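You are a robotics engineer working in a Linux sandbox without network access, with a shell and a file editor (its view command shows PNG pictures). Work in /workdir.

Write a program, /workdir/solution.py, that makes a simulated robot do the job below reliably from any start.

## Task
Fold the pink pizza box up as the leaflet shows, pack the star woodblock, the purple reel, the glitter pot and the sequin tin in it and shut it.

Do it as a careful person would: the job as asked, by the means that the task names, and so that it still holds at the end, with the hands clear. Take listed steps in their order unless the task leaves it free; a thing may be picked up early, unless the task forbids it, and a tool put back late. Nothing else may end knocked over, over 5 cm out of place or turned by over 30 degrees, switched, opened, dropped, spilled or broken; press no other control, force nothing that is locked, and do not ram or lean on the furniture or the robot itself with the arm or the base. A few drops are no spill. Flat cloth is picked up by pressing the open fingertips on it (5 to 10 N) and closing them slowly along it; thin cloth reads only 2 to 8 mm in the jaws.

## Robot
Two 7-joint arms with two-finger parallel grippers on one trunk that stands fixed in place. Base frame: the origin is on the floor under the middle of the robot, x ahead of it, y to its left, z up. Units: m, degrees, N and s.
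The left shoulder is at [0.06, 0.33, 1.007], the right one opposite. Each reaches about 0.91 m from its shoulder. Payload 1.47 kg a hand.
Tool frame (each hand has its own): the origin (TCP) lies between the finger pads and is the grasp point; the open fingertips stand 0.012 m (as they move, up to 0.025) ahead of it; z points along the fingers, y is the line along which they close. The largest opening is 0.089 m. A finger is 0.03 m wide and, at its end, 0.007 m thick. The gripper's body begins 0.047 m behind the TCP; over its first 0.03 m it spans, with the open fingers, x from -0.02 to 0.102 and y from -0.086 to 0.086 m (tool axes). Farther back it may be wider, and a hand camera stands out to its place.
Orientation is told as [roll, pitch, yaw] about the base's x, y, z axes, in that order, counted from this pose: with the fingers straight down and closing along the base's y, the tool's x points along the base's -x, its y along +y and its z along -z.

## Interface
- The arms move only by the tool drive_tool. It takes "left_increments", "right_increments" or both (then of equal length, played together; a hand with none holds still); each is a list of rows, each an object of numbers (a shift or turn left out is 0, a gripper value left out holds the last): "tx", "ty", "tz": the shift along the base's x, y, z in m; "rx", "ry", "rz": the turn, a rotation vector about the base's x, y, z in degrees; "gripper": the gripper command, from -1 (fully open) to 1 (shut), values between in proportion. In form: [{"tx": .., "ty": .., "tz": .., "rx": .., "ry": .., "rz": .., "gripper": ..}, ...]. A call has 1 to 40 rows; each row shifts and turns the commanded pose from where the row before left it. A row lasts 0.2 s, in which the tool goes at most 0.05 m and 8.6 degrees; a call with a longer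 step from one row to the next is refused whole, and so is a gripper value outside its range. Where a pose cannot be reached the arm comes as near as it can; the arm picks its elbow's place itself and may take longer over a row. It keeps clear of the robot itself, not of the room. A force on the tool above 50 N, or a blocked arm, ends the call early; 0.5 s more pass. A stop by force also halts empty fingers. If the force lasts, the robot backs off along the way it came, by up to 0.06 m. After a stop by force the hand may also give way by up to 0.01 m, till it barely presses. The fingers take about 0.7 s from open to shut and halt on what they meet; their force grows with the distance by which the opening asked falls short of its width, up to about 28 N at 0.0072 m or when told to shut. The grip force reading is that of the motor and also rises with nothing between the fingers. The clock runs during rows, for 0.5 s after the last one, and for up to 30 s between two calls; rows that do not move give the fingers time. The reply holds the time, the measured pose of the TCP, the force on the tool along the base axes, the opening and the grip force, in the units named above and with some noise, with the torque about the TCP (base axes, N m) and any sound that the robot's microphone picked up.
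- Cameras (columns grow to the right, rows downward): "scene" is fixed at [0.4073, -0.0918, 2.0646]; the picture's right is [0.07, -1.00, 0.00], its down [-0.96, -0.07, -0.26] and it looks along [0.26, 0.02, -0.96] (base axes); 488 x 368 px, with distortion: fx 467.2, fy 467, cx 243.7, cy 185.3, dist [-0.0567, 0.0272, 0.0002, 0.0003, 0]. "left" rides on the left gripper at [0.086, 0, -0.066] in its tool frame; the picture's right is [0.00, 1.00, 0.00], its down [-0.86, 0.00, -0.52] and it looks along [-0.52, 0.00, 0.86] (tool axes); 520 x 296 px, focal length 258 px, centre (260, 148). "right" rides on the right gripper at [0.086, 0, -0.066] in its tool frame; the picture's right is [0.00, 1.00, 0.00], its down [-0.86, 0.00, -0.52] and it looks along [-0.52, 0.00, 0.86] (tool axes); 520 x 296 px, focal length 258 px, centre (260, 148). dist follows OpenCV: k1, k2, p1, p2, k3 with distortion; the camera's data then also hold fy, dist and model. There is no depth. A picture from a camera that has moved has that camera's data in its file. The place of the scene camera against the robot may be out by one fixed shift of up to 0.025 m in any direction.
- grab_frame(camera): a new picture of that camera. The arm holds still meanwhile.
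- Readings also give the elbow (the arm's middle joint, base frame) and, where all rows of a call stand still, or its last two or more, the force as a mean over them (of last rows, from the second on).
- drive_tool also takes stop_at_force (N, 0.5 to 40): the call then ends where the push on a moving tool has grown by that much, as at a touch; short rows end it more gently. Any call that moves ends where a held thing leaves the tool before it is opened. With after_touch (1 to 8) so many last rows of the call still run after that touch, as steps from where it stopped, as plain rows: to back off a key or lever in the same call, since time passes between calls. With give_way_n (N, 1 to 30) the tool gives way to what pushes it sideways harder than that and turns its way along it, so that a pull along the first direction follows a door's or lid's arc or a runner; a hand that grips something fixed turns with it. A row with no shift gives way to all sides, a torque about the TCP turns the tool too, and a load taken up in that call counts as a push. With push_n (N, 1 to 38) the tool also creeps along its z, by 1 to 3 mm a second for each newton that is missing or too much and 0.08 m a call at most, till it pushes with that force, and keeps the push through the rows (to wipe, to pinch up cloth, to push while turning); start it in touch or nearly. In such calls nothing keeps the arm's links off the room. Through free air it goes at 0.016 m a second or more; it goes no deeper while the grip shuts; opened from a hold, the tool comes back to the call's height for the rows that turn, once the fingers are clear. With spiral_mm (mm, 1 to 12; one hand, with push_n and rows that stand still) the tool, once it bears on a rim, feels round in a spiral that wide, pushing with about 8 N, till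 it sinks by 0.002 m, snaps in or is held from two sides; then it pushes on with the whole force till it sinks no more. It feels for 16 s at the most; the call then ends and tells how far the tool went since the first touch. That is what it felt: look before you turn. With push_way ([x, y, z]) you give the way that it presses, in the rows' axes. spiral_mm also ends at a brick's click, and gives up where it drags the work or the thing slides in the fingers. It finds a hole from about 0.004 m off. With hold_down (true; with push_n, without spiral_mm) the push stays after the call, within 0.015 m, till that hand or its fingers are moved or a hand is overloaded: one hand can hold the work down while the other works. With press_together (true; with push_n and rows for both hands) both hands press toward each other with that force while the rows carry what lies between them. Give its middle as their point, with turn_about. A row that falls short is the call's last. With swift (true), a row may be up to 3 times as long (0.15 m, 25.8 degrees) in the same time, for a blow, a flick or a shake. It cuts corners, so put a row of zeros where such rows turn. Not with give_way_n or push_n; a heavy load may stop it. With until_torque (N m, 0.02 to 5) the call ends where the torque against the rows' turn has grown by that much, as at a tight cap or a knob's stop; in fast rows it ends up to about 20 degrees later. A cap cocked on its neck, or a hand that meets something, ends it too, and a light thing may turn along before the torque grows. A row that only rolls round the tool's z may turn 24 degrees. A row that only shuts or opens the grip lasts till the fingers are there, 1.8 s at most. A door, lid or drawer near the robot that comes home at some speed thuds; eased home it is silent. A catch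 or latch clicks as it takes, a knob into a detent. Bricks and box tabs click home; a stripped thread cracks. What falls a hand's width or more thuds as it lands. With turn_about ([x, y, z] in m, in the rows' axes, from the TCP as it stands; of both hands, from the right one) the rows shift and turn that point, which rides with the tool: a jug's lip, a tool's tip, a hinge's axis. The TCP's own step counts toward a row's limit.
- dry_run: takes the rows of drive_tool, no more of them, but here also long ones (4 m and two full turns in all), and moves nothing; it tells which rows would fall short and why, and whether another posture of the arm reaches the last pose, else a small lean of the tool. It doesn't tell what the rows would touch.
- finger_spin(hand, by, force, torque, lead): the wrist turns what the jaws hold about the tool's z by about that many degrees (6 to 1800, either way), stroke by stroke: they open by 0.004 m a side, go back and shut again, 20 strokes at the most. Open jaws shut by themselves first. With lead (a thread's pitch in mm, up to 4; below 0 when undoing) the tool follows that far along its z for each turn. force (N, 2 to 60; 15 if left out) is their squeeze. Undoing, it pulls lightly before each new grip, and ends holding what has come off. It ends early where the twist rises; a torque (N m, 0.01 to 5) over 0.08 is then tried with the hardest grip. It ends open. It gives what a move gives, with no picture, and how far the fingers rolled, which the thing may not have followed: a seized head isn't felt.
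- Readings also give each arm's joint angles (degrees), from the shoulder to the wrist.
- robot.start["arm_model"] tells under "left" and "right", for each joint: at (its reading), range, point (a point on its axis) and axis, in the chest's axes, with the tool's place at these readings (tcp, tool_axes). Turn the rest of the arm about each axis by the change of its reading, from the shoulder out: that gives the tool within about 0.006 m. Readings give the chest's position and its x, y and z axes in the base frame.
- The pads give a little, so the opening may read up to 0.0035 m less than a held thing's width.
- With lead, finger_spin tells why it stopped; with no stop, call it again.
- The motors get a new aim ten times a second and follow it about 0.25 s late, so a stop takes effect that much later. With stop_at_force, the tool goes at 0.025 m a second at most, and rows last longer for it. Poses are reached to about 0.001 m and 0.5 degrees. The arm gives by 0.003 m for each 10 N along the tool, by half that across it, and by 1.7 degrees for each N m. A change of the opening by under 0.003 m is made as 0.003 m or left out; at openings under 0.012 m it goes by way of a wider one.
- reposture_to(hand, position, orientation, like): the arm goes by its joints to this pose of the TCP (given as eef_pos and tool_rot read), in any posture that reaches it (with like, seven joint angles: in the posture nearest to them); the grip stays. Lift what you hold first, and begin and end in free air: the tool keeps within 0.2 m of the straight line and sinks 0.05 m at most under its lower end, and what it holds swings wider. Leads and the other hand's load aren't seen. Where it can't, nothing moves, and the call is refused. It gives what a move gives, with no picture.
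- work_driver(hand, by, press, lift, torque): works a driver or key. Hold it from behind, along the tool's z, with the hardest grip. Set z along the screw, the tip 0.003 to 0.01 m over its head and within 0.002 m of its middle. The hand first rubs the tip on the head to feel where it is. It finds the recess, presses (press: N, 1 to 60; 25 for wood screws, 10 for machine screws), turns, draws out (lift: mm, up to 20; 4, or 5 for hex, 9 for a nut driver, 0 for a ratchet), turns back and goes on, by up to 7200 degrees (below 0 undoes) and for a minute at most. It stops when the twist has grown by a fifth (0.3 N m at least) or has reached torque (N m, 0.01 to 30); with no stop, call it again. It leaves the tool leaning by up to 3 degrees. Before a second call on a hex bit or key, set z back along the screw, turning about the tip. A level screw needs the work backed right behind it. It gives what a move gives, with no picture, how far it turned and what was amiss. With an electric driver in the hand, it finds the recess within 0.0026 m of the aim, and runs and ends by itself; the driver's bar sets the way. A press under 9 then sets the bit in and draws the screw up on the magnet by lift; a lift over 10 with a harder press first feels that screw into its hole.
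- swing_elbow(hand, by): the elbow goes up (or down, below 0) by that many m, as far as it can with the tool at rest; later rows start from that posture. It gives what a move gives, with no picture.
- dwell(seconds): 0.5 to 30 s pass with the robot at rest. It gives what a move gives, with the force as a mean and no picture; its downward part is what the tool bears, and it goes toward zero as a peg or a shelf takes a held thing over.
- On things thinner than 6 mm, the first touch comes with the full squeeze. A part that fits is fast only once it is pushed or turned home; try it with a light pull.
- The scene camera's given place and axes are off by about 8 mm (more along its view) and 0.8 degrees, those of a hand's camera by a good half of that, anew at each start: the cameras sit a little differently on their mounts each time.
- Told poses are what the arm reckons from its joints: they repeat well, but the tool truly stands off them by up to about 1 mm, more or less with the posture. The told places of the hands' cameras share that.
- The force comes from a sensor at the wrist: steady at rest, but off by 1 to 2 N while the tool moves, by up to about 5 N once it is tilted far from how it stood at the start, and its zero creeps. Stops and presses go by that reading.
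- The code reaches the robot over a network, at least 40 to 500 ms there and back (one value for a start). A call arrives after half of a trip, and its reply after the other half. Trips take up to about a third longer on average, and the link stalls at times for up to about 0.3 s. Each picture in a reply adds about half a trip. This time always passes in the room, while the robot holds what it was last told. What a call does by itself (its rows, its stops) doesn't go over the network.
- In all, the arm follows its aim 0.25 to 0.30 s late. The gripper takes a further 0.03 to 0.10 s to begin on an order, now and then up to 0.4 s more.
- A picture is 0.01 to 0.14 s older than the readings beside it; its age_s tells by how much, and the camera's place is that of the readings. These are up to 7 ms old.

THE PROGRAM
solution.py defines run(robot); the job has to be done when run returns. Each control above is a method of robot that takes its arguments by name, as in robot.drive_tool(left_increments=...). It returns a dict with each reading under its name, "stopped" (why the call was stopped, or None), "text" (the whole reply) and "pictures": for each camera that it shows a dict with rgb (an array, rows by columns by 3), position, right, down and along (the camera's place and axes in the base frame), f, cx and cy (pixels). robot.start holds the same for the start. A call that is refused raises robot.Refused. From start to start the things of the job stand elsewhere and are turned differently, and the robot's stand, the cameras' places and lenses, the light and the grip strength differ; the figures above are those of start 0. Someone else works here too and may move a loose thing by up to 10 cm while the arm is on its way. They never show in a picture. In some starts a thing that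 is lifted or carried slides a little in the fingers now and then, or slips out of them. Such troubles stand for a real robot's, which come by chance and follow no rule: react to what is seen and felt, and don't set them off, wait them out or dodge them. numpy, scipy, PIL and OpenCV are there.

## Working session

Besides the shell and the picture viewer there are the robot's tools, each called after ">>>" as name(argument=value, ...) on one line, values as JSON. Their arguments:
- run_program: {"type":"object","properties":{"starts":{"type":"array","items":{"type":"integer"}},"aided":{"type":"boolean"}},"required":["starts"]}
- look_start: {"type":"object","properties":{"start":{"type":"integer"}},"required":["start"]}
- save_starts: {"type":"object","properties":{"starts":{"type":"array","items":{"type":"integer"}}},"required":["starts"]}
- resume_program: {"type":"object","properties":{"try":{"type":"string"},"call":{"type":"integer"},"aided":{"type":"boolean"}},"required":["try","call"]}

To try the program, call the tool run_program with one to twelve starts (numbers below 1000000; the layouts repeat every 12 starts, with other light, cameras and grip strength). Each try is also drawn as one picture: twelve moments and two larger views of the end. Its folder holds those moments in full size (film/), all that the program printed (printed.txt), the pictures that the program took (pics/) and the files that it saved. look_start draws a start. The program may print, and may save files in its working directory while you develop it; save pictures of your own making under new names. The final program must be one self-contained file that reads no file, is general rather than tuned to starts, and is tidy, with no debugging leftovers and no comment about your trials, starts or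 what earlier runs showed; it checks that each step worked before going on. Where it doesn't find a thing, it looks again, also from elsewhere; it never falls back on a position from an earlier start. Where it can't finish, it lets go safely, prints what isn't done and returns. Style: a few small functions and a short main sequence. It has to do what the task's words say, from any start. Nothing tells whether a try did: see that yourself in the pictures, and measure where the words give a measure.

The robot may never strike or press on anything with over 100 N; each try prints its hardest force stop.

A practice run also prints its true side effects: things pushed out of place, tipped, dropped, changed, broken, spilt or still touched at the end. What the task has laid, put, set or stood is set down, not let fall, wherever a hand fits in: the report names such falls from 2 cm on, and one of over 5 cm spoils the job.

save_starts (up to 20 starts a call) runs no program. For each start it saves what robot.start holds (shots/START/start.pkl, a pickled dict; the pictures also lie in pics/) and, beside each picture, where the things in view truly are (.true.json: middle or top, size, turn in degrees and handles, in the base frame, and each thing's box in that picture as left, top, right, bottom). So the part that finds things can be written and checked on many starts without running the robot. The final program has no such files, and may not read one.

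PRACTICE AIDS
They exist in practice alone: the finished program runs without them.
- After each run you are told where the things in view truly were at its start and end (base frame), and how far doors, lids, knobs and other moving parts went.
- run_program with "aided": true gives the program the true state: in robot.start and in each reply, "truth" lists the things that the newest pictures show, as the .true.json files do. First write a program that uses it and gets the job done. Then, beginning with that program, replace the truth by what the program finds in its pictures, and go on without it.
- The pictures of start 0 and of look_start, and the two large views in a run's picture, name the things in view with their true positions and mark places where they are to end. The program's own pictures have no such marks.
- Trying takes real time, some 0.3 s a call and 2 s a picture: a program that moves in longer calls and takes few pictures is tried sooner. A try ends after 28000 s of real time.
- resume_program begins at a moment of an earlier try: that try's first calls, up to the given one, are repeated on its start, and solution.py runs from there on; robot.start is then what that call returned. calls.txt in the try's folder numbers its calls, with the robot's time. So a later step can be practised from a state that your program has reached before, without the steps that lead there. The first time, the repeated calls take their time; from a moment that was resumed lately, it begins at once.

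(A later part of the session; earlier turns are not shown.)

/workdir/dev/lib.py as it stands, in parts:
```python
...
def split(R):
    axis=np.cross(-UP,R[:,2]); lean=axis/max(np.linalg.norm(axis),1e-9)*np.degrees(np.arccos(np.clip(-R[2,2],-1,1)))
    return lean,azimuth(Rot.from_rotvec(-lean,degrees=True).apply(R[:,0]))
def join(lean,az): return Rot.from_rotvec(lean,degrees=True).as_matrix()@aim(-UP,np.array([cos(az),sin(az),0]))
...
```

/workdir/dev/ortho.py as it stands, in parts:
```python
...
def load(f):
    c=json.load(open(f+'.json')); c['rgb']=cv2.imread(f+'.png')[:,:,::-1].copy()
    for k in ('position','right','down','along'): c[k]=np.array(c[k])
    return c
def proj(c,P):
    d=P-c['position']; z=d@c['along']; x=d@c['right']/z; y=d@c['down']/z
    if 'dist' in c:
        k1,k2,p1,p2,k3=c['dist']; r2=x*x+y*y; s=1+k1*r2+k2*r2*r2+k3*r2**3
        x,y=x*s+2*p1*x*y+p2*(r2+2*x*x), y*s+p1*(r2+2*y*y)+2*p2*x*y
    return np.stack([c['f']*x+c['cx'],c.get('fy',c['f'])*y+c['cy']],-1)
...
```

View /workdir/a.png

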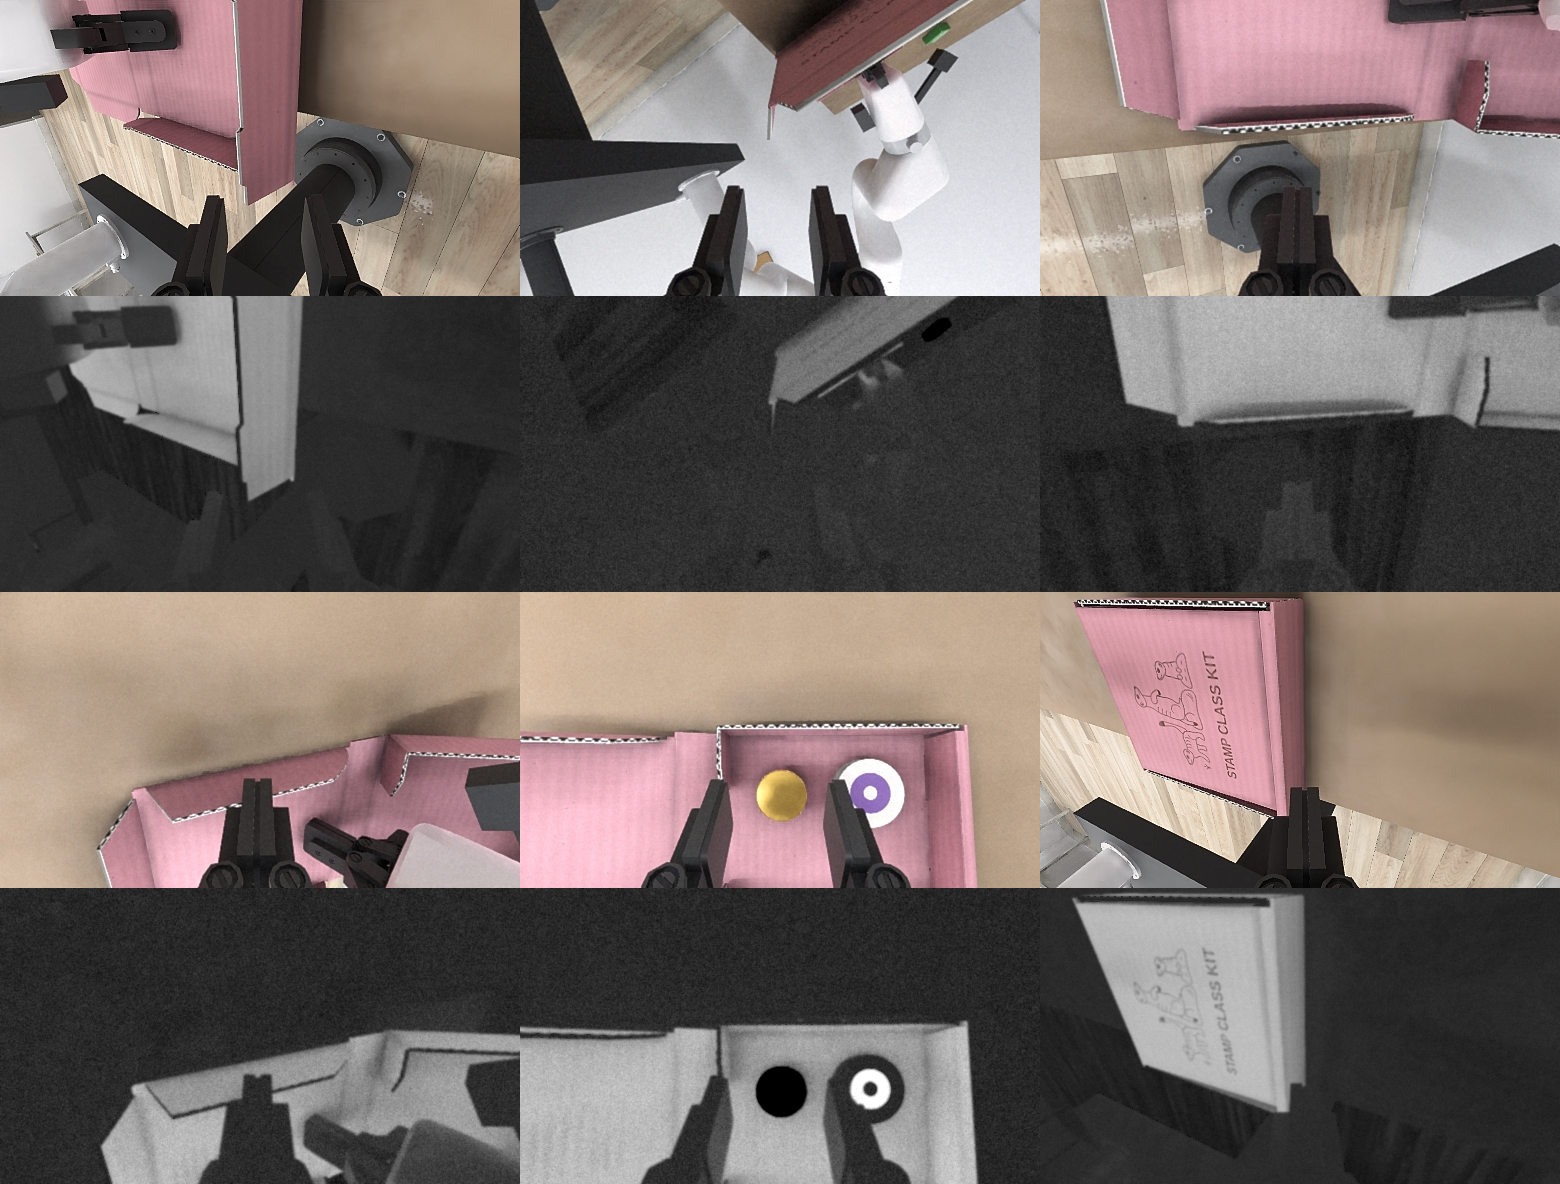

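```bash
cd /workdir; python3 - <<'E'
import json,glob,sys,numpy as np,cv2
sys.path.insert(0,'dev'); from ortho import load,proj
np.set_printoptions(precision=2,suppress=True,linewidth=200)
f=glob.glob('shots/1/**/*scene.true.json',recursive=True)[0]
for t in json.load(open(f))['things']:
    if 'pizza box ' not in t['name']: print(t)
def truth(s):
    T={}
    for f in glob.glob(f'shots/{s}/**/*.true.json',recursive=True):
        for t in json.load(open(f))['things']: T[t['name']]=t
    return T
N=['star woodblock','purple reel','glitter pot','sequin tin']
for s in range(12):
    T=truth(s); out=[]
    for f in sorted(glob.glob(f'runs/033_start{s}/pics/*.png')):
        if '/000_' in f or 'scene' in f: continue
        c=load(f[:-4]); H=c['position'][2]-.74
        if abs(H-.24)>.005: continue
        n=min(N,key=lambda n:np.linalg.norm(np.array(T[n]['centre'][:2])-c['position'][:2]))
        p=np.array(T[n]['centre'][:2]+[.763]); u,v=proj(c,p).astype(int)
        im=c['rgb'].astype(float)+4
        tab=np.median(im[20:170,150:370].reshape(-1,3),0)
        l=np.log(im[v-14:v+15,u-14:u+15].reshape(-1,3)/tab)
        F=np.stack([l.mean(1),l[:,1]-(l[:,0]+l[:,2])/2,l[:,2]-l[:,0]],1)
        lt=np.log(tab)
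        out.append(f"{n[:4]} {f[-9:-8]} t({tab.mean():.0f} {lt[1]-(lt[0]+lt[2])/2:.2f} {lt[2]-lt[0]:.2f}) {np.median(F,0)}")
    print(s,' | '.join(sorted(out)))
E
```

```text
{'name': 'pink pizza box', 'centre': [0.639, 0.068, 0.741], 'size': [0.163, 0.173, 0.003], 'yaw': -179.0, 'tilt': 0, 'foot_top_z': [0.74, 0.743], 'box': [169, 165, 257, 239]}
{'name': 'star woodblock', 'centre': [0.714, 0.363, 0.752], 'size': [0.036, 0.034, 0.025], 'yaw': -156.0, 'tilt': 0, 'foot_top_z': [0.74, 0.765], 'box': [119, 129, 135, 143]}
{'name': 'purple reel', 'centre': [0.757, 0.292, 0.75], 'size': [0.05, 0.05, 0.02], 'yaw': -75.0, 'tilt': 0, 'foot_top_z': [0.74, 0.76], 'box': [148, 123, 168, 143]}
{'name': 'glitter pot', 'centre': [0.816, 0.082, 0.752], 'size': [0.037, 0.037, 0.025], 'yaw': -32.0, 'tilt': 0, 'foot_top_z': [0.74, 0.765], 'box': [230, 134, 244, 151]}
{'name': 'sequin tin', 'centre': [0.772, -0.332, 0.75], 'size': [0.045, 0.035, 0.02], 'yaw': -131.0, 'tilt': 0, 'foot_top_z': [0.74, 0.76], 'box': [367, 206, 389, 228]}
0 glit _ t(170 0.03 -0.29) [ 0.22  0.19 -0.26] | purp _ t(173 0.03 -0.29) [ 0.04 -0.35  0.51] | sequ r t(150 0.03 -0.41) [-0.25  0.47  0.27] | star _ t(154 0.04 -0.32) [0.43 0.04 0.16]
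1 glit _ t(145 0.02 -0.30) [ 0.06  0.2  -0.52] | purp _ t(154 0.01 -0.27) [ 0.06 -0.37  0.51] | sequ r t(133 0.02 -0.33) [-0.21  0.49  0.28] | star _ t(166 0.01 -0.27) [0.42 0.03 0.19]
2 glit r t(120 0.05 -0.45) [ 0.08  0.22 -0.52] | purp _ t(144 0.04 -0.40) [ 0.01 -0.39  0.53] | sequ r t(139 0.05 -0.44) [-0.13  0.36  0.29] | star _ t(165 0.03 -0.38) [0.41 0.03 0.25]
3 glit _ t(208 0.02 -0.34) [0.13 0.13 0.03] | purp _ t(194 0.02 -0.34) [ 0.05 -0.36  0.51] | sequ r t(159 0.05 -0.30) [-0.17  0.47  0.27] | star _ t(208 0.02 -0.35) [ 0.22 -0.02  0.33]
4 glit r t(152 0.04 -0.55) [ 0.04  0.22 -0.53] | purp _ t(144 0.03 -0.42) [ 0.02 -0.37  0.53] | sequ r t(135 0.05 -0.56) [-0.18  0.48  0.25] | star _ t(173 0.03 -0.40) [ 0.33 -0.02  0.35]
5 glit _ t(175 0.03 -0.34) [ 0.19  0.21 -0.23] | purp _ t(158 0.03 -0.34) [ 0.06 -0.36  0.51] | sequ r t(146 0.03 -0.33) [-0.21  0.42  0.28] | star _ t(163 0.03 -0.34) [0.43 0.03 0.23]
6 glit _ t(159 0.02 -0.49) [ 0.11  0.2  -0.38] | purp _ t(164 0.02 -0.47) [ 0.07 -0.36  0.51] | sequ r t(158 0.03 -0.43) [-0.16  0.41  0.25] | star _ t(167 0.02 -0.48) [0.37 0.07 0.25]
7 glit _ t(143 0.01 -0.48) [ 0.05  0.22 -0.51] | purp r t(145 0.04 -0.41) [-0.03 -0.39  0.51] | sequ r t(155 0.04 -0.42) [-0.19  0.41  0.26] | star r t(160 0.04 -0.41) [0.4  0.05 0.17]
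8 glit _ t(157 0.05 -0.41) [ 0.07  0.21 -0.48] | purp _ t(173 0.04 -0.38) [ 0.03 -0.33  0.5 ] | sequ r t(155 0.05 -0.42) [-0.2   0.4   0.29] | star r t(143 0.05 -0.43) [0.45 0.04 0.18]
9 glit r t(149 0.06 -0.42) [ 0.07  0.22 -0.54] | purp _ t(157 0.04 -0.44) [ 0.08 -0.38  0.52] | sequ r t(133 0.08 -0.41) [-0.19  0.48  0.27] | star _ t(160 0.05 -0.46) [0.45 0.03 0.31]
10 glit _ t(143 0.02 -0.38) [ 0.16  0.21 -0.42] | purp _ t(156 0.02 -0.38) [ 0.02 -0.38  0.51] | sequ r t(129 0.03 -0.32) [-0.17  0.46  0.26] | star _ t(150 0.03 -0.39) [0.45 0.03 0.18]
11 glit r t(140 0.04 -0.38) [ 0.05  0.2  -0.52] | purp _ t(168 0.03 -0.37) [ 0.06 -0.35  0.51] | sequ r t(146 0.04 -0.38) [-0.15  0.39  0.29] | star _ t(172 0.03 -0.37) [0.39 0.01 0.28]
```

```bash
mkdir -p /workdir/src; cd /workdir; cat > src/1_geometry.py <<'E'
"""Fold the pink pizza box as its leaflet shows, pack four things in it and shut it.

The card is too thin to be taken off the table top, so each first fold is begun from
below, where that part of the blank juts out over the table's edge. One hand holds the
box down while the other creases. Lengths on the box are in mm, all others in m.
"""
import re

import cv2
import numpy as np
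from scipy.spatial.transform import Rotation

MM = 1e-3
UP = np.array([0., 0., 1.])
TABLE = .74
OPEN = .0889
SIDE = {'left': 1, 'right': -1}
FINGERS_DOWN = np.diag([-1., 1., -1.])
HAND_CAMERA = np.array([.086, 0., -.066])
HAND_CAMERA_TILT = 31.2


class Failed(Exception):
    """A step did not do what it should."""


# ---------------------------------------------------------------- geometry

def sin(degrees):
    return np.sin(np.radians(degrees))


def cos(degrees):
    return np.cos(np.radians(degrees))


def wrap(degrees):
    return (degrees + 180) % 360 - 180


def length(v):
    return np.linalg.norm(v, axis=-1)


def unit(v):
    return v / np.maximum(length(v), 1e-9)[..., None]


def level(v):
    return v * (1, 1, 0)


def azimuth(v):
    return np.degrees(np.arctan2(v[1], v[0]))


def heading(degrees):
    return np.array([cos(degrees), sin(degrees), 0.])


def turned(rotation_vector):
    return Rotation.from_rotvec(rotation_vector, degrees=True).as_matrix()


def turn_between(R0, R1):
    return Rotation.from_matrix(R1 @ R0.T).as_rotvec(degrees=True)


def sweep(first, last, step=8):
    return np.linspace(first, last, int(np.ceil(abs(last - first) / step)) + 1)


def shoulder(side):
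    return np.array([.06, .33 * SIDE[side], 1.007])


def aim(along, camera):
    """Tool axes with the fingers along one direction and the hand's camera toward another."""
    z = unit(along)
    x = unit(camera - z * (z @ camera))
    return np.stack([x, np.cross(z, x), z], axis=1)


def leaning(toward, tilt, camera):
    return aim(unit(toward) * sin(tilt) - UP * cos(tilt), camera)


def lean_and_yaw(R):
    lean = unit(np.cross(-UP, R[:, 2])) * np.degrees(np.arccos(np.clip(-R[2, 2], -1, 1)))
    return lean, azimuth(turned(-lean) @ R[:, 0])


def tip_ahead(opening):
    """How far the fingertips stand ahead of the TCP."""
    return np.sqrt(.055 ** 2 - (opening / 2 - .009) ** 2) - .030


def by_tip(tip, R, opening):
    """The pose (position, axes, opening) that has the middle of the fingertips at tip."""
    return tip - R[:, 2] * tip_ahead(opening), R, opening


def touching(point, push, R, opening=0., finger=None):
    """The pose in which the shut fingers, or the one on that side, meet a face at point."""
    signs = (-1, 1) if finger is None else (np.sign(R[:, 1] @ finger),)
    profile = ((0, 0), (7, 0), (13, -10))
    corners = [(x, s * y, z) for x in (-15, 15) for s in signs for y, z in profile]
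    tip = point - push * max(np.array(corners) @ R.T @ push) * MM
    return by_tip(tip - R[:, 1] * np.mean(signs) * opening / 2, R, opening)


def spanning(first, second, camera):
    """The pose that has one fingertip at each of two points."""
    along = np.cross(camera, second - first)
    return by_tip((first + second) / 2, aim(-along * np.sign(along[2]), camera),
                  length(second - first))


# ---------------------------------------------------------------- the box

def blank():
    """Each panel's parent, the way it points from its crease, and its outline, lying flat.

    x runs across the blank and y toward the lid. An outline begins and ends on its crease.
    """
    def mirrored(*half):
        return list(half) + [(-x, y) for x, y in reversed(half)]

    panels = {
        'floor': (None, None, mirrored((81.5, -86.5), (81.5, 86.5))),
        'front wall': ('floor', (0, -1), mirrored((83, -86.5), (83, -125))),
        'wall top': ('front wall', (0, -1), mirrored((79.5, -125), (79.5, -131))),
        'inner wall': ('wall top', (0, -1), mirrored(
            (76.5, -131), (76.5, -168), (63, -168), (63, -171), (27, -171), (27, -168))),
        'back wall': ('floor', (0, 1), mirrored((81, 86.5), (81, 125))),
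        'lid': ('back wall', (0, 1), mirrored((77, 125), (77, 288))),
        'flap': ('lid', (0, 1), mirrored((71.5, 288), (71.5, 305), (60, 318))),
    }
    for s in (-1, 1):
        for name, parent, out, outline in (
                ('side', 'floor', (s, 0),
                 [(81.5, -83.5), (120, -83.5), (120, 83.5), (81.5, 83.5)]),
                ('front ear', ('side', s), (0, -1),
                 [(118, -83.5), (118, -114), (108.5, -132.5), (85, -132.5), (85, -83.5)]),
                ('back ear', ('side', s), (0, 1),
                 [(118, 83.5), (118, 108.5), (107, 128.5), (85, 128.5), (85, 83.5)]),
                ('wing', 'lid', (s, 0),
                 [(77, 131), (92, 135.5), (103, 147), (107, 163), (107, 269.5), (96, 281),
                  (77, 281)])):
            panels[name, s] = (parent, out, [(s * x, y) for x, y in outline])
    return {name: (parent, out, np.array(outline, float))
            for name, (parent, out, outline) in panels.items()}


PANELS = blank()


def rim(name):
    """Points round a panel, the outward direction at each, and whether the card is cut there."""
    outline = PANELS[name][2]
    following = np.roll(outline, -1, axis=0)
    winding = np.sign(np.sum(outline[:, 0] * following[:, 1] - outline[:, 1] * following[:, 0]))
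    creases = [other[[0, -1]] for parent, _, other in PANELS.values() if parent == name]
    rows = []
    for i, (a, b) in enumerate(zip(outline, following)):
        along = unit(b - a)
        out = winding * np.array([along[1], -along[0]])
        creased = i == len(outline) - 1 or any(abs((c - a) @ out).max() < .1 for c in creases)
        count = int(length(b - a) // 5)
        rows += [(*(a + (b - a) * (k + .5) / count), *out, not creased) for k in range(count)]
    rows = np.array(rows)
    return rows[:, :2], rows[:, 2:4], rows[:, 4] > 0


RIMS = {name: rim(name) for name in PANELS}


class Box:
    """Where the box lies and how far each of its panels is folded."""

    def __init__(self, origin, yaw, mirror=1, angles=None):
        self.origin = level(origin) + UP * TABLE
        self.yaw = yaw
        self.mirror = mirror
        self.angles = dict(angles or dict.fromkeys(PANELS, 0.))
        self.ex = heading(yaw) * mirror
        self.ey = heading(yaw + 90)

    def changed(self, shift=0., turn=0., angles=()):
        return Box(self.origin + shift, self.yaw + turn, self.mirror,
                   {**self.angles, **dict(angles)})

    def at(self, x, y, z=0):
        return self.origin + (self.ex * x + self.ey * y + UP * z) * MM

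    def local(self, point):
        return (point - self.origin) @ np.array([self.ex, self.ey, UP]).T / MM

    def frame(self, name):
        """A panel's axes, and where the flat blank's origin gets to with it, mid-card."""
        parent, out, outline = PANELS[name]
        if parent is None:
            return np.stack([self.ex, self.ey, UP], axis=1), self.at(0, 0, 1.5)
        axes, origin = self.frame(parent)
        crease = np.append(outline[0], 0) * MM
        folded = axes @ turned(np.array([out[1], -out[0], 0]) * self.angles[name])
        return folded, origin + (axes - folded) @ crease

    def faces(self, eye):
        """Each panel's axes, and the origin of the face that it turns to that point."""
        for name in PANELS:
            axes, origin = self.frame(name)
            toward = axes[:, 2] * np.sign((eye - origin) @ axes[:, 2])
            yield name, axes[:, :2].T * MM, origin + toward * 1.5 * MM, toward
E
cat > src/2_vision.py <<'E'


# ---------------------------------------------------------------- seeing

class View:
    """A picture with its camera. The mounting error is a turn (degrees) and a shift (mm)."""

    def __init__(self, camera, picture, errors):
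        self.camera, self.picture, self.errors = camera, picture, errors
        self.rgb = np.asarray(picture['rgb'], np.float32)
        self.pink = cv2.GaussianBlur(self.rgb @ np.float32([1, -2, 1]), (0, 0), .7)
        self.given = np.array([picture[axis] for axis in ('right', 'down', 'along')], float).T
        self.eye = np.array(picture['position'], float)

    def pixels(self, points, nudge=0.):
        error, lens = self.errors[self.camera] + nudge, self.picture
        seen = ((points - self.eye) @ self.given - error[3:] * MM) @ turned(error[:3])
        x, y = np.moveaxis(seen[..., :2] / np.maximum(seen[..., 2:], .02), -1, 0).clip(-3, 3)
        k1, k2, p1, p2, k3 = lens.get('dist') or np.zeros(5)
        r = np.minimum(x * x + y * y, 1)
        gain = 1 + r * (k1 + r * (k2 + r * k3))
        u = lens['f'] * (x * gain + 2 * p1 * x * y + p2 * (r + 2 * x * x)) + lens['cx']
        v = lens.get('fy', lens['f']) * (y * gain + 2 * p2 * x * y + p1 * (r + 2 * y * y))
        return np.stack([u, v + lens['cy']], axis=-1) - .5

    def shows(self, pixels, margin=2):
        far = np.array(self.pink.shape[::-1]) - 1 - margin
        return ((pixels > margin) & (pixels < far)).all(axis=-1)

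    def plan(self, low, high, step, height):
        """The picture redrawn on a level grid, and the grid's points."""
        x, y = np.meshgrid(*(np.arange(a, b, step) for a, b in zip(low, high)), indexing='ij')
        points = np.dstack([x, y, np.full_like(x, TABLE + height)])
        return sample(self.rgb, self.pixels(points)), points


def sample(image, pixels):
    return cv2.remap(image, pixels.astype(np.float32), None, cv2.INTER_LINEAR)


def filled(shape, outlines):
    mask = np.zeros(shape, np.uint8)
    for outline in outlines:
        cv2.fillPoly(mask, [np.round(outline * 8).astype(np.int32)], 1, shift=3)
    return mask.astype(np.float32)


def disc(radius):
    return cv2.getStructuringElement(cv2.MORPH_ELLIPSE, (2 * round(radius) + 1,) * 2)


def rim_points(box, view):
    faces = box.faces(view.eye)
    return np.concatenate([origin + RIMS[name][0] @ axes for name, axes, origin, _ in faces])


RIM_PANEL = np.concatenate([[i] * len(RIMS[name][0]) for i, name in enumerate(PANELS)])
RIM_IS_CUT = np.concatenate([RIMS[name][2] for name in PANELS])


def expected_edges(box, view):
    """The rim points' pixels and outward normals, and at which of them the pink should end."""
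    faces, points = list(box.faces(view.eye)), rim_points(box, view)
    outward = np.concatenate([RIMS[name][1] @ axes for name, axes, _, _ in faces])
    onward = np.concatenate([RIMS[name][1][:, ::-1] * (1, -1) @ axes for name, axes, _, _ in faces])
    pixels = view.pixels(points)
    normals = unit(view.pixels(points + onward) - pixels)[:, ::-1] * (1, -1)
    normals *= np.sign(np.sum(normals * (view.pixels(points + outward) - pixels), 1))[:, None]
    visible, covered = view.shows(pixels), np.zeros(len(points), bool)
    for i, (name, axes, origin, toward) in enumerate(faces):
        mask = filled(view.pink.shape, [view.pixels(origin + PANELS[name][2] @ axes)])
        over = sample(mask, np.stack([pixels, pixels + 2 * normals])) > .5
        visible &= ~(over[0] & ((points - origin) @ toward < -2 * MM) & (RIM_PANEL != i))
        covered |= over[1]
    return pixels, normals, visible & (RIM_IS_CUT | ~covered)


def pink_drop(view, pixels, normals, offsets):
    """How sharply the pink ends at each offset along each normal; about 1 at the card's edge."""
    spots = pixels[:, None] + normals[:, None] * offsets[:, None]
    drop = 0
    for aside in (-1, 0, 1):
        beside = spots + aside * normals[:, None, ::-1] * (1, -1)
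        drop += (sample(view.pink, beside - normals[:, None])
                 - sample(view.pink, beside + normals[:, None])) / 3
    table, card = np.percentile(view.pink, (20, 98))
    return drop * view.shows(spots) / (.5 * max(card - table, 40))


def find_edges(box, view, reach):
    """The rim points that have an edge within that many pixels, their normals, and those edges."""
    pixels, normals, expected = expected_edges(box, view)
    offsets = np.arange(-reach, reach + .1, .25)
    drop = pink_drop(view, pixels, normals, offsets)
    best = np.argmax(drop * (1 - .4 * abs(offsets) / reach), axis=1)
    found = expected & (drop[np.arange(len(best)), best] > .35) & (abs(offsets[best]) < reach)
    return found, normals[found], (pixels + normals * offsets[best, None])[found], expected


def fit(box, views, calibrate=False, reaches=(10, 6, 3, 2, 2)):
    """Move the box and its bent panels onto the edges in the pictures; or the cameras too.

    Gives the box and the share of its edges that were found.
    """
    bent = [name for name in PANELS if box.angles[name]]
    cameras = sorted({view.camera for view in views}) if calibrate else []
    spread = np.concatenate([[50, 50, 20], [4] * len(bent)] + [
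        [.8] * 3 + [15] * 3 if camera == 'scene' else [.45] * 3 + [4] * 3 for camera in cameras])

    def model(change):
        angles = {name: box.angles[name] + d for name, d in zip(bent, change[3:])}
        nudges = dict(zip(cameras, change[3 + len(bent):].reshape(-1, 6)))
        return box.changed(change[:3] * MM, change[2], angles), nudges

    def misses(change, edges):
        trial, nudges = model(change)
        return np.concatenate([
            np.sum((view.pixels(rim_points(trial, view)[found], nudges.get(view.camera, 0.))
                    - spots) * normals, axis=1)
            for view, (found, normals, spots, _) in zip(views, edges)])

    bends = np.zeros(3 + len(bent))
    for reach in reaches:
        edges = [find_edges(box, view, reach) for view in views]
        change = np.zeros(len(spread))
        miss = misses(change, edges)
        slope = np.stack([misses(.01 * d, edges) - miss for d in np.eye(len(spread))], 1) / .01
        so_far = np.concatenate([bends] + [views[0].errors[camera] for camera in cameras])
        for _ in range(8):
            weighted = slope.T / (1 + ((miss + slope @ change) / (reach / 4)) ** 2)
            change = -np.linalg.solve(weighted @ slope + np.diag(spread ** -2.),
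                                      weighted @ miss + so_far / spread ** 2)
        box, nudges = model(change)
        bends += change[:len(bends)]
        for camera, nudge in nudges.items():
            views[0].errors[camera] += nudge
    return box, sum(e[0].sum() for e in edges) / max(sum(e[3].sum() for e in edges), 1)


def scan_fold(box, view, name, low, high):
    """The box with that panel at the angle, within the range, that best explains the picture."""
    def support(angle):
        pixels, normals, expected = expected_edges(box.changed(angles={name: angle}), view)
        drop = pink_drop(view, pixels, normals, np.array([-1., 0., 1.])).max(axis=1)
        return np.sum(drop.clip(0, 1)[expected] - .25)

    return box.changed(angles={name: max(sweep(low, high, 2), key=support)})


def search_box(box, view):
    """The box, folded as it is, laid over the largest patch of pink in the picture."""
    threshold = np.mean(np.percentile(view.pink, (20, 98)))
    pink = cv2.morphologyEx(np.uint8(view.pink > threshold), cv2.MORPH_CLOSE, disc(1))
    count, labels, stats, middles = cv2.connectedComponentsWithStats(pink)
    if count < 2:
        return box
    largest = 1 + np.argmax(stats[1:, cv2.CC_STAT_AREA])

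    def drawn(trial):
        return filled(pink.shape, [view.pixels(origin + PANELS[name][2] @ axes)
                                   for name, axes, origin, _ in trial.faces(view.eye)]) > 0

    def centred(trial):
        for _ in range(3):
            middle = np.argwhere(drawn(trial)).mean(axis=0)[::-1]
            pixels = view.pixels(trial.origin + np.eye(3) * (1, 1, 0) * MM)
            shift = np.linalg.solve((pixels[:2] - pixels[2]).T, middles[largest] - middle)
            trial = trial.changed(np.append(shift, 0) * MM)
        return trial

    ahead = view.eye + view.given[:, 2] * (TABLE - view.eye[2]) / view.given[2, 2]
    trials = [centred(box.changed(ahead - box.origin, turn)) for turn in range(0, 360, 6)]
    return min(trials, key=lambda trial: np.sum(drawn(trial) ^ (labels == largest)))
E
cat > dev/t_calib.py <<'E'
import sys,glob,json,time,numpy as np,cv2
exec(open('/workdir/src/1_geometry.py').read()+open('/workdir/src/2_vision.py').read())
np.set_printoptions(precision=1,suppress=True,linewidth=200)
def load(f,errors):
    c=json.load(open(f[:-4]+'.json')); c['rgb']=cv2.imread(f)[:,:,::-1].copy()
    return View(f[:-4].split('_')[-1],c,errors)
def truth(s):
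    T={}
    for f in glob.glob(f'/workdir/shots/{s}/**/*.true.json',recursive=True):
        for t in json.load(open(f))['things']: T[t['name']]=t
    return T
def draw(box,v,sc=2,reach=2):
    im=cv2.resize(v.rgb[:,:,::-1].astype(np.uint8),None,fx=sc,fy=sc,interpolation=cv2.INTER_CUBIC)
    px,n,e=expected_edges(box,v); f=find_edges(box,v,reach)[0]
    for p,k in zip(px[e],f[e]): cv2.circle(im,tuple(np.round(((p+.5)*sc-.5)*8).astype(int).tolist()),6,(0,160,0) if k else (255,0,0),-1,cv2.LINE_AA,3)
    return im
def survey(s,show=False):
    errors={c:np.zeros(6) for c in ('scene','left','right')}
    V=[load(f,errors) for f in sorted(glob.glob(f'/workdir/runs/033_start{s}/pics/*.png')) if '/000_' not in f]
    t=truth(s)['pink pizza box']; err=lambda b:np.r_[(b.origin-t['centre'])[:2]/MM,wrap(b.yaw-t['yaw'])]
    t0=time.time(); b=search_box(Box(np.zeros(3),0),V[0]); e0=err(b); b,q=fit(b,V[:1]); e1=err(b); t1=time.time()
    H=[v for v in V[1:] if abs(v.eye[2]-.98)>.01]
    b,q1=fit(b,H[:1],reaches=(30,20,10,5,3)); e2=err(b)
    b,q2=fit(b,H+V[:1],True,reaches=(12,10,6,3,2,2))
    if show: print(s,e0,e1,f'{q:.2f}',e2,f'{q1:.2f} cal',err(b),f'{q2:.2f}',len(H),errors['right'],f'{t1-t0:.1f}s {time.time()-t1:.1f}s',[err(fit(b,[v])[0])[:2] for v in (V[0],H[0])])
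    return b,V,H
if __name__=='__main__':
    for s in range(12):
        b,V,H=survey(s,True)
        if s==2: cv2.imwrite('/workdir/a.png',draw(b,H[0],3))
E
python3 dev/t_calib.py
```

```text
0 [ 21.8 -13.3   2. ] [ 19.6 -12.9   0.2] 0.83 [3.2 7.5 0.3] 0.89 cal [1.2 2.2 0.4] 0.83 3 [-0.2  0.3 -0.1  3.5  0.5  1.8] 0.5s 0.6s [array([1.2, 2.2]), array([1.2, 2.2])]
1 [ 8.7 -3.5 -1. ] [ 6.9 -4.9  0.3] 0.86 [-3.8 -2.4  0.2] 0.86 cal [0.1 0.8 0.7] 0.84 6 [ 0.2 -0.1  0.  -3.4 -4.1  0.3] 0.5s 1.1s [array([0.1, 0.8]), array([0.1, 0.4])]
2 [-11.8  -4.6  -3. ] [-15.1  -4.6  -0.5] 0.81 [-4.6 -0.8  0.3] 0.86 cal [-0.7  0.5  0.5] 0.79 6 [-0.2  0.2 -0.1 -7.  -1.  -4.4] 0.5s 1.1s [array([-0.7,  0.5]), array([-0.8,  0.7])]
3 [11.7  9.2 -2. ] [ 9.5  8.  -0.3] 0.87 [-2.1 -0.9 -0. ] 0.81 cal [-0.7 -1.6 -0.5] 0.79 6 [ 0.1  0.3  0.3 -0.1 -4.3  8.5] 0.5s 1.1s [array([-0.7, -1.6]), array([-0.7, -2. ])]
4 [-3.2  8.4  0. ] [ -8.9 -13.1  -0.8] 0.69 [ 0.5 -8.7  0.6] 0.61 cal [ 0.3 -0.3  0.2] 0.77 3 [ 0.3 -0.6  0.4  0.1  0.9  5.8] 0.5s 0.6s [array([ 0.1, -0.3]), array([ 0.3, -0.3])]
5 [ 7.9 -5.6 -1. ] [ 7.7 -6.3 -1.1] 0.88 [-2.1 -3.3 -0.5] 0.84 cal [ 0.4 -1.4 -0.8] 0.80 6 [-0.1 -0.2 -0.2  5.5  4.   4.3] 0.4s 1.1s [array([ 0.5, -1.5]), array([ 0.5, -1.1])]
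6 [ 5.3 -6.2 -1. ] [ 3.2 -7.4  0.4] 0.87 [ 2.8 -3.7  0.3] 0.69 cal [ 0.4 -1.4  0.2] 0.79 6 [ -0.2  -0.1  -0.1  -1.   -1.2 -10.1] 0.4s 1.1s [array([ 0.4, -1.5]), array([ 0.3, -1. ])]
7 [-5.6 14.   7. ] [-8.  -2.4  0.7] 0.69 [ 4.2 -3.5  0.3] 0.71 cal [1.5 1.1 0.4] 0.75 3 [ 0.2  0.2 -0.  -2.6  2.7  5.5] 0.4s 0.6s [array([1.4, 1.1]), array([1.5, 1.1])]
8 [-0.1  4.   1. ] [1.  3.6 0. ] 0.87 [-1.1 -1.2  0.7] 0.84 cal [ 0.7 -0.1  0.6] 0.81 3 [ 0.3  0.3  0.2 -3.5  0.2 -0.1] 0.5s 0.6s [array([ 0.9, -0.1]), array([ 0.7, -0.1])]
9 [6.7 8.4 1. ] [ 8.5  4.  -0.4] 0.75 [ 0.3 -4.  -0.1] 0.90 cal [-0.3 -1.8 -0.6] 0.82 6 [-0.2  0.1  0.6 -2.5 -1.8 12.9] 0.4s 1.1s [array([-0.3, -1.9]), array([-0.2, -1.7])]
10 [-11.2  19.4  -1. ] [-12.8  18.8   0.2] 0.84 [-0.2  3.1 -0. ] 0.74 cal [ 0.1 -0.1  0.3] 0.80 6 [ 0.6 -0.1 -0.6 -1.9  2.1 -9. ] 0.5s 1.1s [array([-0. , -0.2]), array([0.2, 0.2])]
11 [-6.2 -4.4  0. ] [-6.4 -6.7  0. ] 0.86 [-0.2 -7.4 -0.8] 0.85 cal [ 0.3 -0.4 -0.1] 0.81 6 [ 0.1  0.6 -0.7 -2.8  3.6  1. ] 0.4s 1.1s [array([ 0.2, -0.5]), array([ 0.2, -0.6])]
```

View /workdir/a.png

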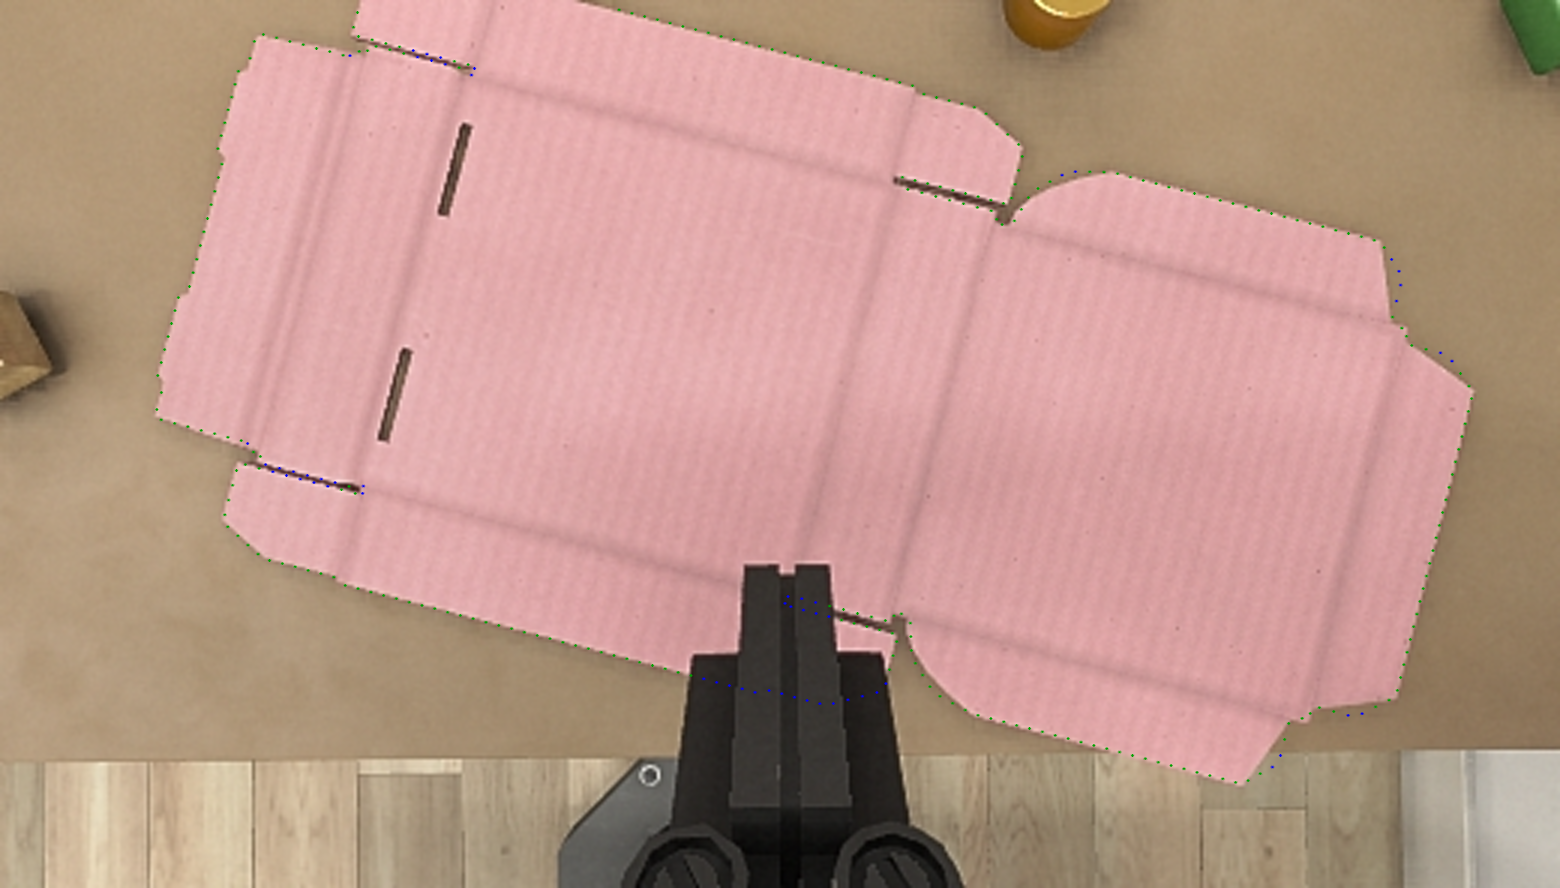

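```bash
cd /workdir; cat > dev/t_res.py <<'E'
exec(open('/workdir/dev/t_calib.py').read().split("if __name__")[0])
import collections
acc=None;n=0;R=collections.defaultdict(list);D=[]
pts=np.concatenate([RIMS[k][0] for k in PANELS]); outs=np.concatenate([RIMS[k][1] for k in PANELS]); names=list(PANELS)
for s in range(12):
    b,V,H=survey(s); t=truth(s)['pink pizza box']; D.append(-b.local(np.array(t['centre']))[:2])
    for v in H:
        f,nr,sp,e=find_edges(b,v,3); px=v.pixels(rim_points(b,v))
        r=np.sum((sp-px[f])*nr,1)*(v.eye[2]-.743)/258/MM
        for i,x in zip(np.where(f)[0],r): R[i].append(x)
        X,Y=np.meshgrid(np.arange(-130,130,.25),np.arange(-180,330,.25),indexing='ij')
        P=b.origin+(X[...,None]*b.ex+Y[...,None]*b.ey+3*UP)*MM; u=v.pixels(P)
        im=sample(v.rgb,u); w=(v.shows(u)&(cv2.erode(im.max(2),np.ones((25,25)))>0)&(cv2.blur(im.max(2),(41,41))>120)).astype(float)
        acc=im*w[...,None]+(0 if acc is None else acc); n=n+w
print(np.mean(D,0),np.std(D,0))
G=collections.defaultdict(list)
for i,v in R.items(): G[names[RIM_PANEL[i]],tuple(np.round(outs[i],1).tolist())]+=v
print('; '.join(f'{k[0]}{k[1]} {np.median(v):.1f}' for k,v in G.items() if len(v)>20 and (not isinstance(k[0],tuple) or k[0][1]>0)))
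im=(acc/np.maximum(n,1)[...,None]).astype(np.uint8)[:,:,::-1].copy()
for k in PANELS: cv2.polylines(im,[np.round((PANELS[k][2][:,::-1]+(180,130))*4).astype(np.int32)],True,(255,0,0),1)
cv2.imwrite('b.png',im[520:])
E
python3 dev/t_res.py
```

```text
[0.  0.5] [0.8 1. ]
front wall(1.0, 0.0) -1.2; front wall(-0.0, -1.0) 0.6; front wall(-1.0, 0.0) -1.0; wall top(1.0, 0.0) -0.3; wall top(-1.0, 0.0) -0.3; inner wall(1.0, 0.0) 0.8; inner wall(-0.0, -1.0) 0.0; inner wall(-1.0, 0.0) 0.6; back wall(1.0, -0.0) 0.0; back wall(0.0, 1.0) 0.3; back wall(-1.0, -0.0) 0.0; lid(1.0, -0.0) 0.9; lid(0.0, 1.0) 0.0; lid(-1.0, -0.0) 0.6; flap(1.0, -0.0) -1.1; flap(0.7, 0.7) -1.4; flap(0.0, 1.0) 0.0; flap(-0.7, 0.7) -1.4; flap(-1.0, -0.0) -1.2; ('side', 1)(1.0, -0.0) 0.0; ('front ear', 1)(-0.0, -1.0) 0.0; ('front ear', 1)(-1.0, 0.0) 0.0; ('back ear', 1)(1.0, -0.0) 0.0; ('back ear', 1)(0.9, 0.5) 0.0; ('back ear', 1)(0.0, 1.0) 0.0; ('back ear', 1)(-1.0, -0.0) 0.0; ('wing', 1)(0.3, -1.0) 0.0; ('wing', 1)(0.7, -0.7) -2.2; ('wing', 1)(1.0, -0.2) -1.2; ('wing', 1)(1.0, -0.0) 0.0; ('wing', 1)(0.7, 0.7) -1.3; ('wing', 1)(0.0, 1.0) -1.4; ('front ear', 1)(1.0, 0.0) 0.0; ('front ear', 1)(0.9, -0.5) -0.3
```

View /workdir/b.png

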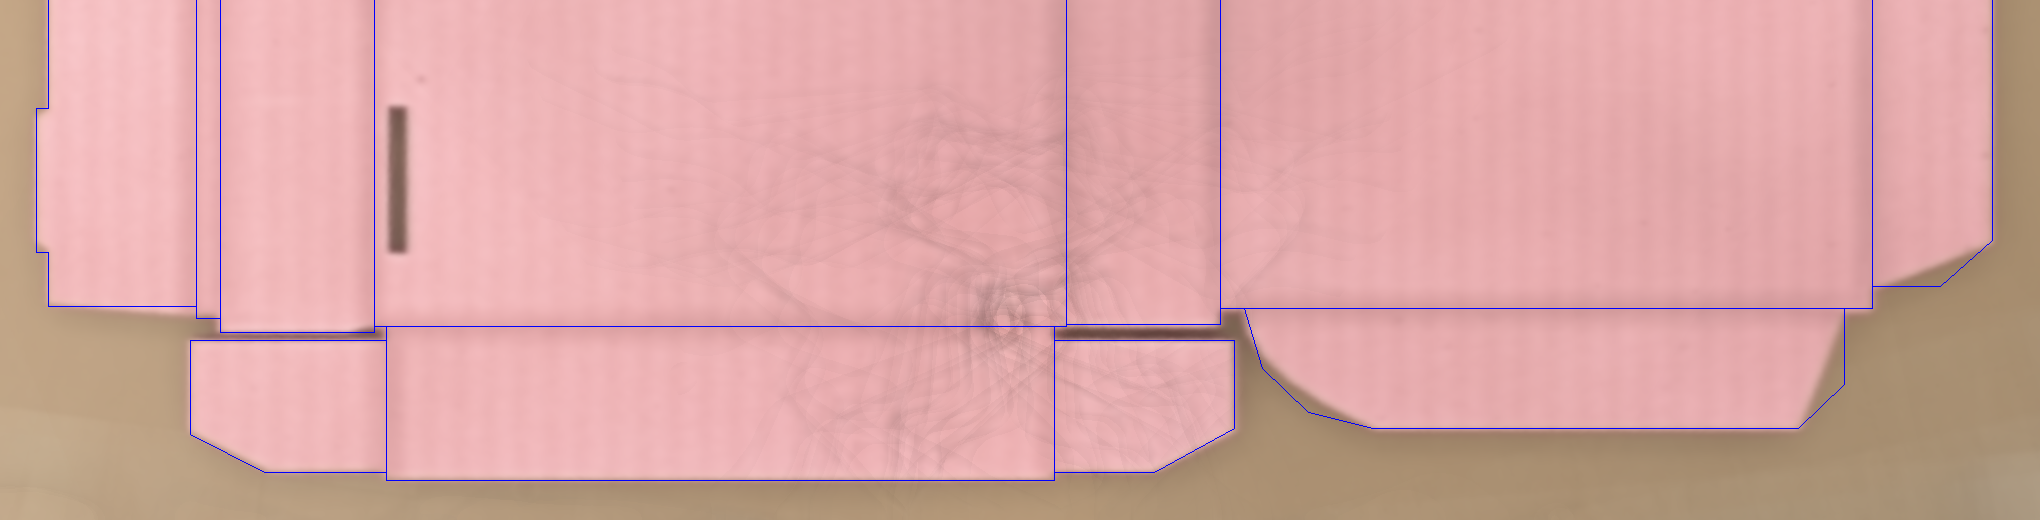

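```bash
cd /workdir; python3 - <<'E'
s=open('src/1_geometry.py').read()
s=s.replace("(76.5, -131), (76.5, -168)","(79.5, -131), (76.5, -168)")
s=s.replace("mirrored((71.5, 288), (71.5, 305), (60, 318))","mirrored((71.5, 288), (60, 318))")
s=s.replace("""[(77, 131), (92, 135.5), (103, 147), (107, 163), (107, 269.5), (96, 281),
                  (77, 281)])):""","""[(77, 131), (89, 135.5), (99, 146), (107, 163), (107, 269.5), (77, 281)])):""")
open('src/1_geometry.py','w').write(s)
E
cat >> src/2_vision.py <<'E'


def find_table_edge(view, box):
    """The x of the table's near edge: the line along y across which the colour changes most."""
    middle = box.at(0, 70)
    rgb, points = view.plan(middle - (.32, .45, 0), middle + (-.03, .45, 0), MM, 0)
    colour = cv2.blur(np.log(rgb + 4), (9, 1))
    step = length(colour[6:] - colour[:-6]) * (rgb[6:].min(axis=2) * rgb[:-6].min(axis=2) > 0)
    profile = np.sort(step, axis=1)[:, :step.shape[1] * 6 // 10].mean(axis=1)
    return points[3 + np.argmax(cv2.blur(profile, (1, 3))), 0, 0]


def colour_classes(rgb):
    """Sort a plan's pixels by brightness, greenness and blueness against the bare table."""
    tones = np.log(rgb + 4) @ np.float32([[1 / 3, -.5, -1], [1 / 3, 1, 0], [1 / 3, -.5, 1]])
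    tones = cv2.GaussianBlur(tones, (0, 0), 1)
    brown = (tones[..., 0] > 4.2) & (abs(tones[..., 1] - .03) < .09) & (tones[..., 2] < -.2)
    usual = np.median(tones[brown], axis=0) if brown.any() else np.float32([5, .03, -.4])
    like = np.float32(abs(tones - usual) < (.4, .06, .12)).min(axis=2, keepdims=True)
    window = (len(rgb) // 4,) * 2
    local = ((cv2.blur(tones * like, window) + .02 * usual)
             / (cv2.blur(like, window)[..., None] + .02))
    bright, green, blue = np.moveaxis(tones - local, 2, 0)
    card = (green < -.09) & (blue < .33)
    lit = (bright > -.75) & ~card
    return {'table': lit & (abs(green) < .09) & (abs(blue) < .15) & (bright < .2),
            'card': card,
            'purple': lit & (green < -.2),
            'green': lit & (green > .15) & (blue > -.05),
            'gold': lit & (green > .1) & (blue < -.12),
            'pale': lit & (bright > .1) & (bright + blue > .3)}


def find_things(view, low, high, step):
    """The things in a part of the picture: each one's middle, and the yaw of its long side."""
    rgb, points = view.plan(low, high, step, .022)
    classes = colour_classes(rgb)
    odd = np.uint8(classes['purple'] | classes['green'] | classes['gold'] | classes['pale'])
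    odd = cv2.morphologyEx(odd, cv2.MORPH_CLOSE, disc(1))
    outlines, _ = cv2.findContours(odd, cv2.RETR_LIST, cv2.CHAIN_APPROX_SIMPLE)
    found = []
    for outline in outlines:
        if not .018 < np.sqrt(cv2.contourArea(outline)) * step < .09:
            continue
        blob = cv2.morphologyEx(filled(odd.shape, [outline]), cv2.MORPH_OPEN, disc(.006 / step))
        inside, around = blob > 0, cv2.dilate(blob, disc(.014 / step)) > cv2.dilate(blob, disc(3))
        if not inside.any() or (classes['table'] | classes['card'])[around].mean() < .5:
            continue
        name = next((name for name, (_, colour, share) in THINGS.items()
                     if classes[colour][inside].mean() > share), None)
        corners = cv2.boxPoints(cv2.minAreaRect(np.float32(points[inside][:, :2] / MM)))
        long, short = sorted(np.diff(corners[:3], axis=0), key=length, reverse=True)
        if name:
            misfit = abs(np.log(np.array([length(long), length(short)]) / THINGS[name][0][:2]))
            found.append((misfit.max(), name, level(points[inside].mean(axis=0)) + UP * TABLE,
                          azimuth(long)))
    found.sort(key=lambda thing: -thing[0])
    return {name: (middle, yaw) for misfit, name, middle, yaw in found if misfit < .5}
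E
python3 - <<'E'
s=open('/workdir/src/1_geometry.py').read()
s=s.replace("""HAND_CAMERA_TILT = 31.2
""","""HAND_CAMERA_TILT = 31.2

# size in mm, the colour that tells the thing, and the least share of it in its top
THINGS = {'purple reel': ((50, 50, 20), 'purple', .1),
          'sequin tin': ((45, 35, 20), 'green', .3),
          'glitter pot': ((37, 37, 25), 'gold', .15),
          'star woodblock': ((36, 34, 25), 'pale', .5)}
""")
open('/workdir/src/1_geometry.py','w').write(s)
E
cat > dev/t_items.py <<'E'
exec(open('/workdir/dev/t_calib.py').read().split("if __name__")[0])
for s in range(12):
    b,V,H=survey(s); T=truth(s); t=T['pink pizza box']; t0=time.time()
    e=find_table_edge(V[0],b); F=find_things(V[0],(e,-.75),(1.,.75),.002); t1=time.time()-t0
    o=f"{s} box {np.r_[(b.origin-t['centre'])[:2]/MM,wrap(b.yaw-t['yaw'])]} edge {e:.3f} {[round(find_table_edge(v,b),3) for v in H[::3]]} {t1:.1f}s scene "+' '.join(f"{n[:2]} {length((F[n][0]-T[n]['centre'])[:2])/MM:.0f}" if n in F else n[:2]+' --' for n in THINGS)
    for v in V[1:]:
        if abs(v.eye[2]-.98)>.01: continue
        n=min(THINGS,key=lambda n:length((T[n]['centre']-v.eye)[:2])); G=find_things(v,v.eye[:2]-.12,v.eye[:2]+.12,.001)
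        o+=f" | {n[:2]}{v.camera[0]}{'' if v.errors[v.camera].any() else '*'} "+(f"{(G[n][0]-T[n]['centre'])[:2]/MM}"+(f" {(G[n][1]-T[n]['yaw']+45)%90-45:.0f}" if n[0]=='s' else '') if n in G else '--')
    print(o.replace('np.float64',''))
E
python3 dev/t_items.py
```

```text
Traceback (most recent call last):
  File "/workdir/dev/t_items.py", line 4, in <module>
    e=find_table_edge(V[0],b); F=find_things(V[0],(e,-.75),(1.,.75),.002); t1=time.time()-t0
  File "<string>", line 398, in find_table_edge
  File "<string>", line 251, in plan
ValueError: too many values to unpack (expected 2)
```

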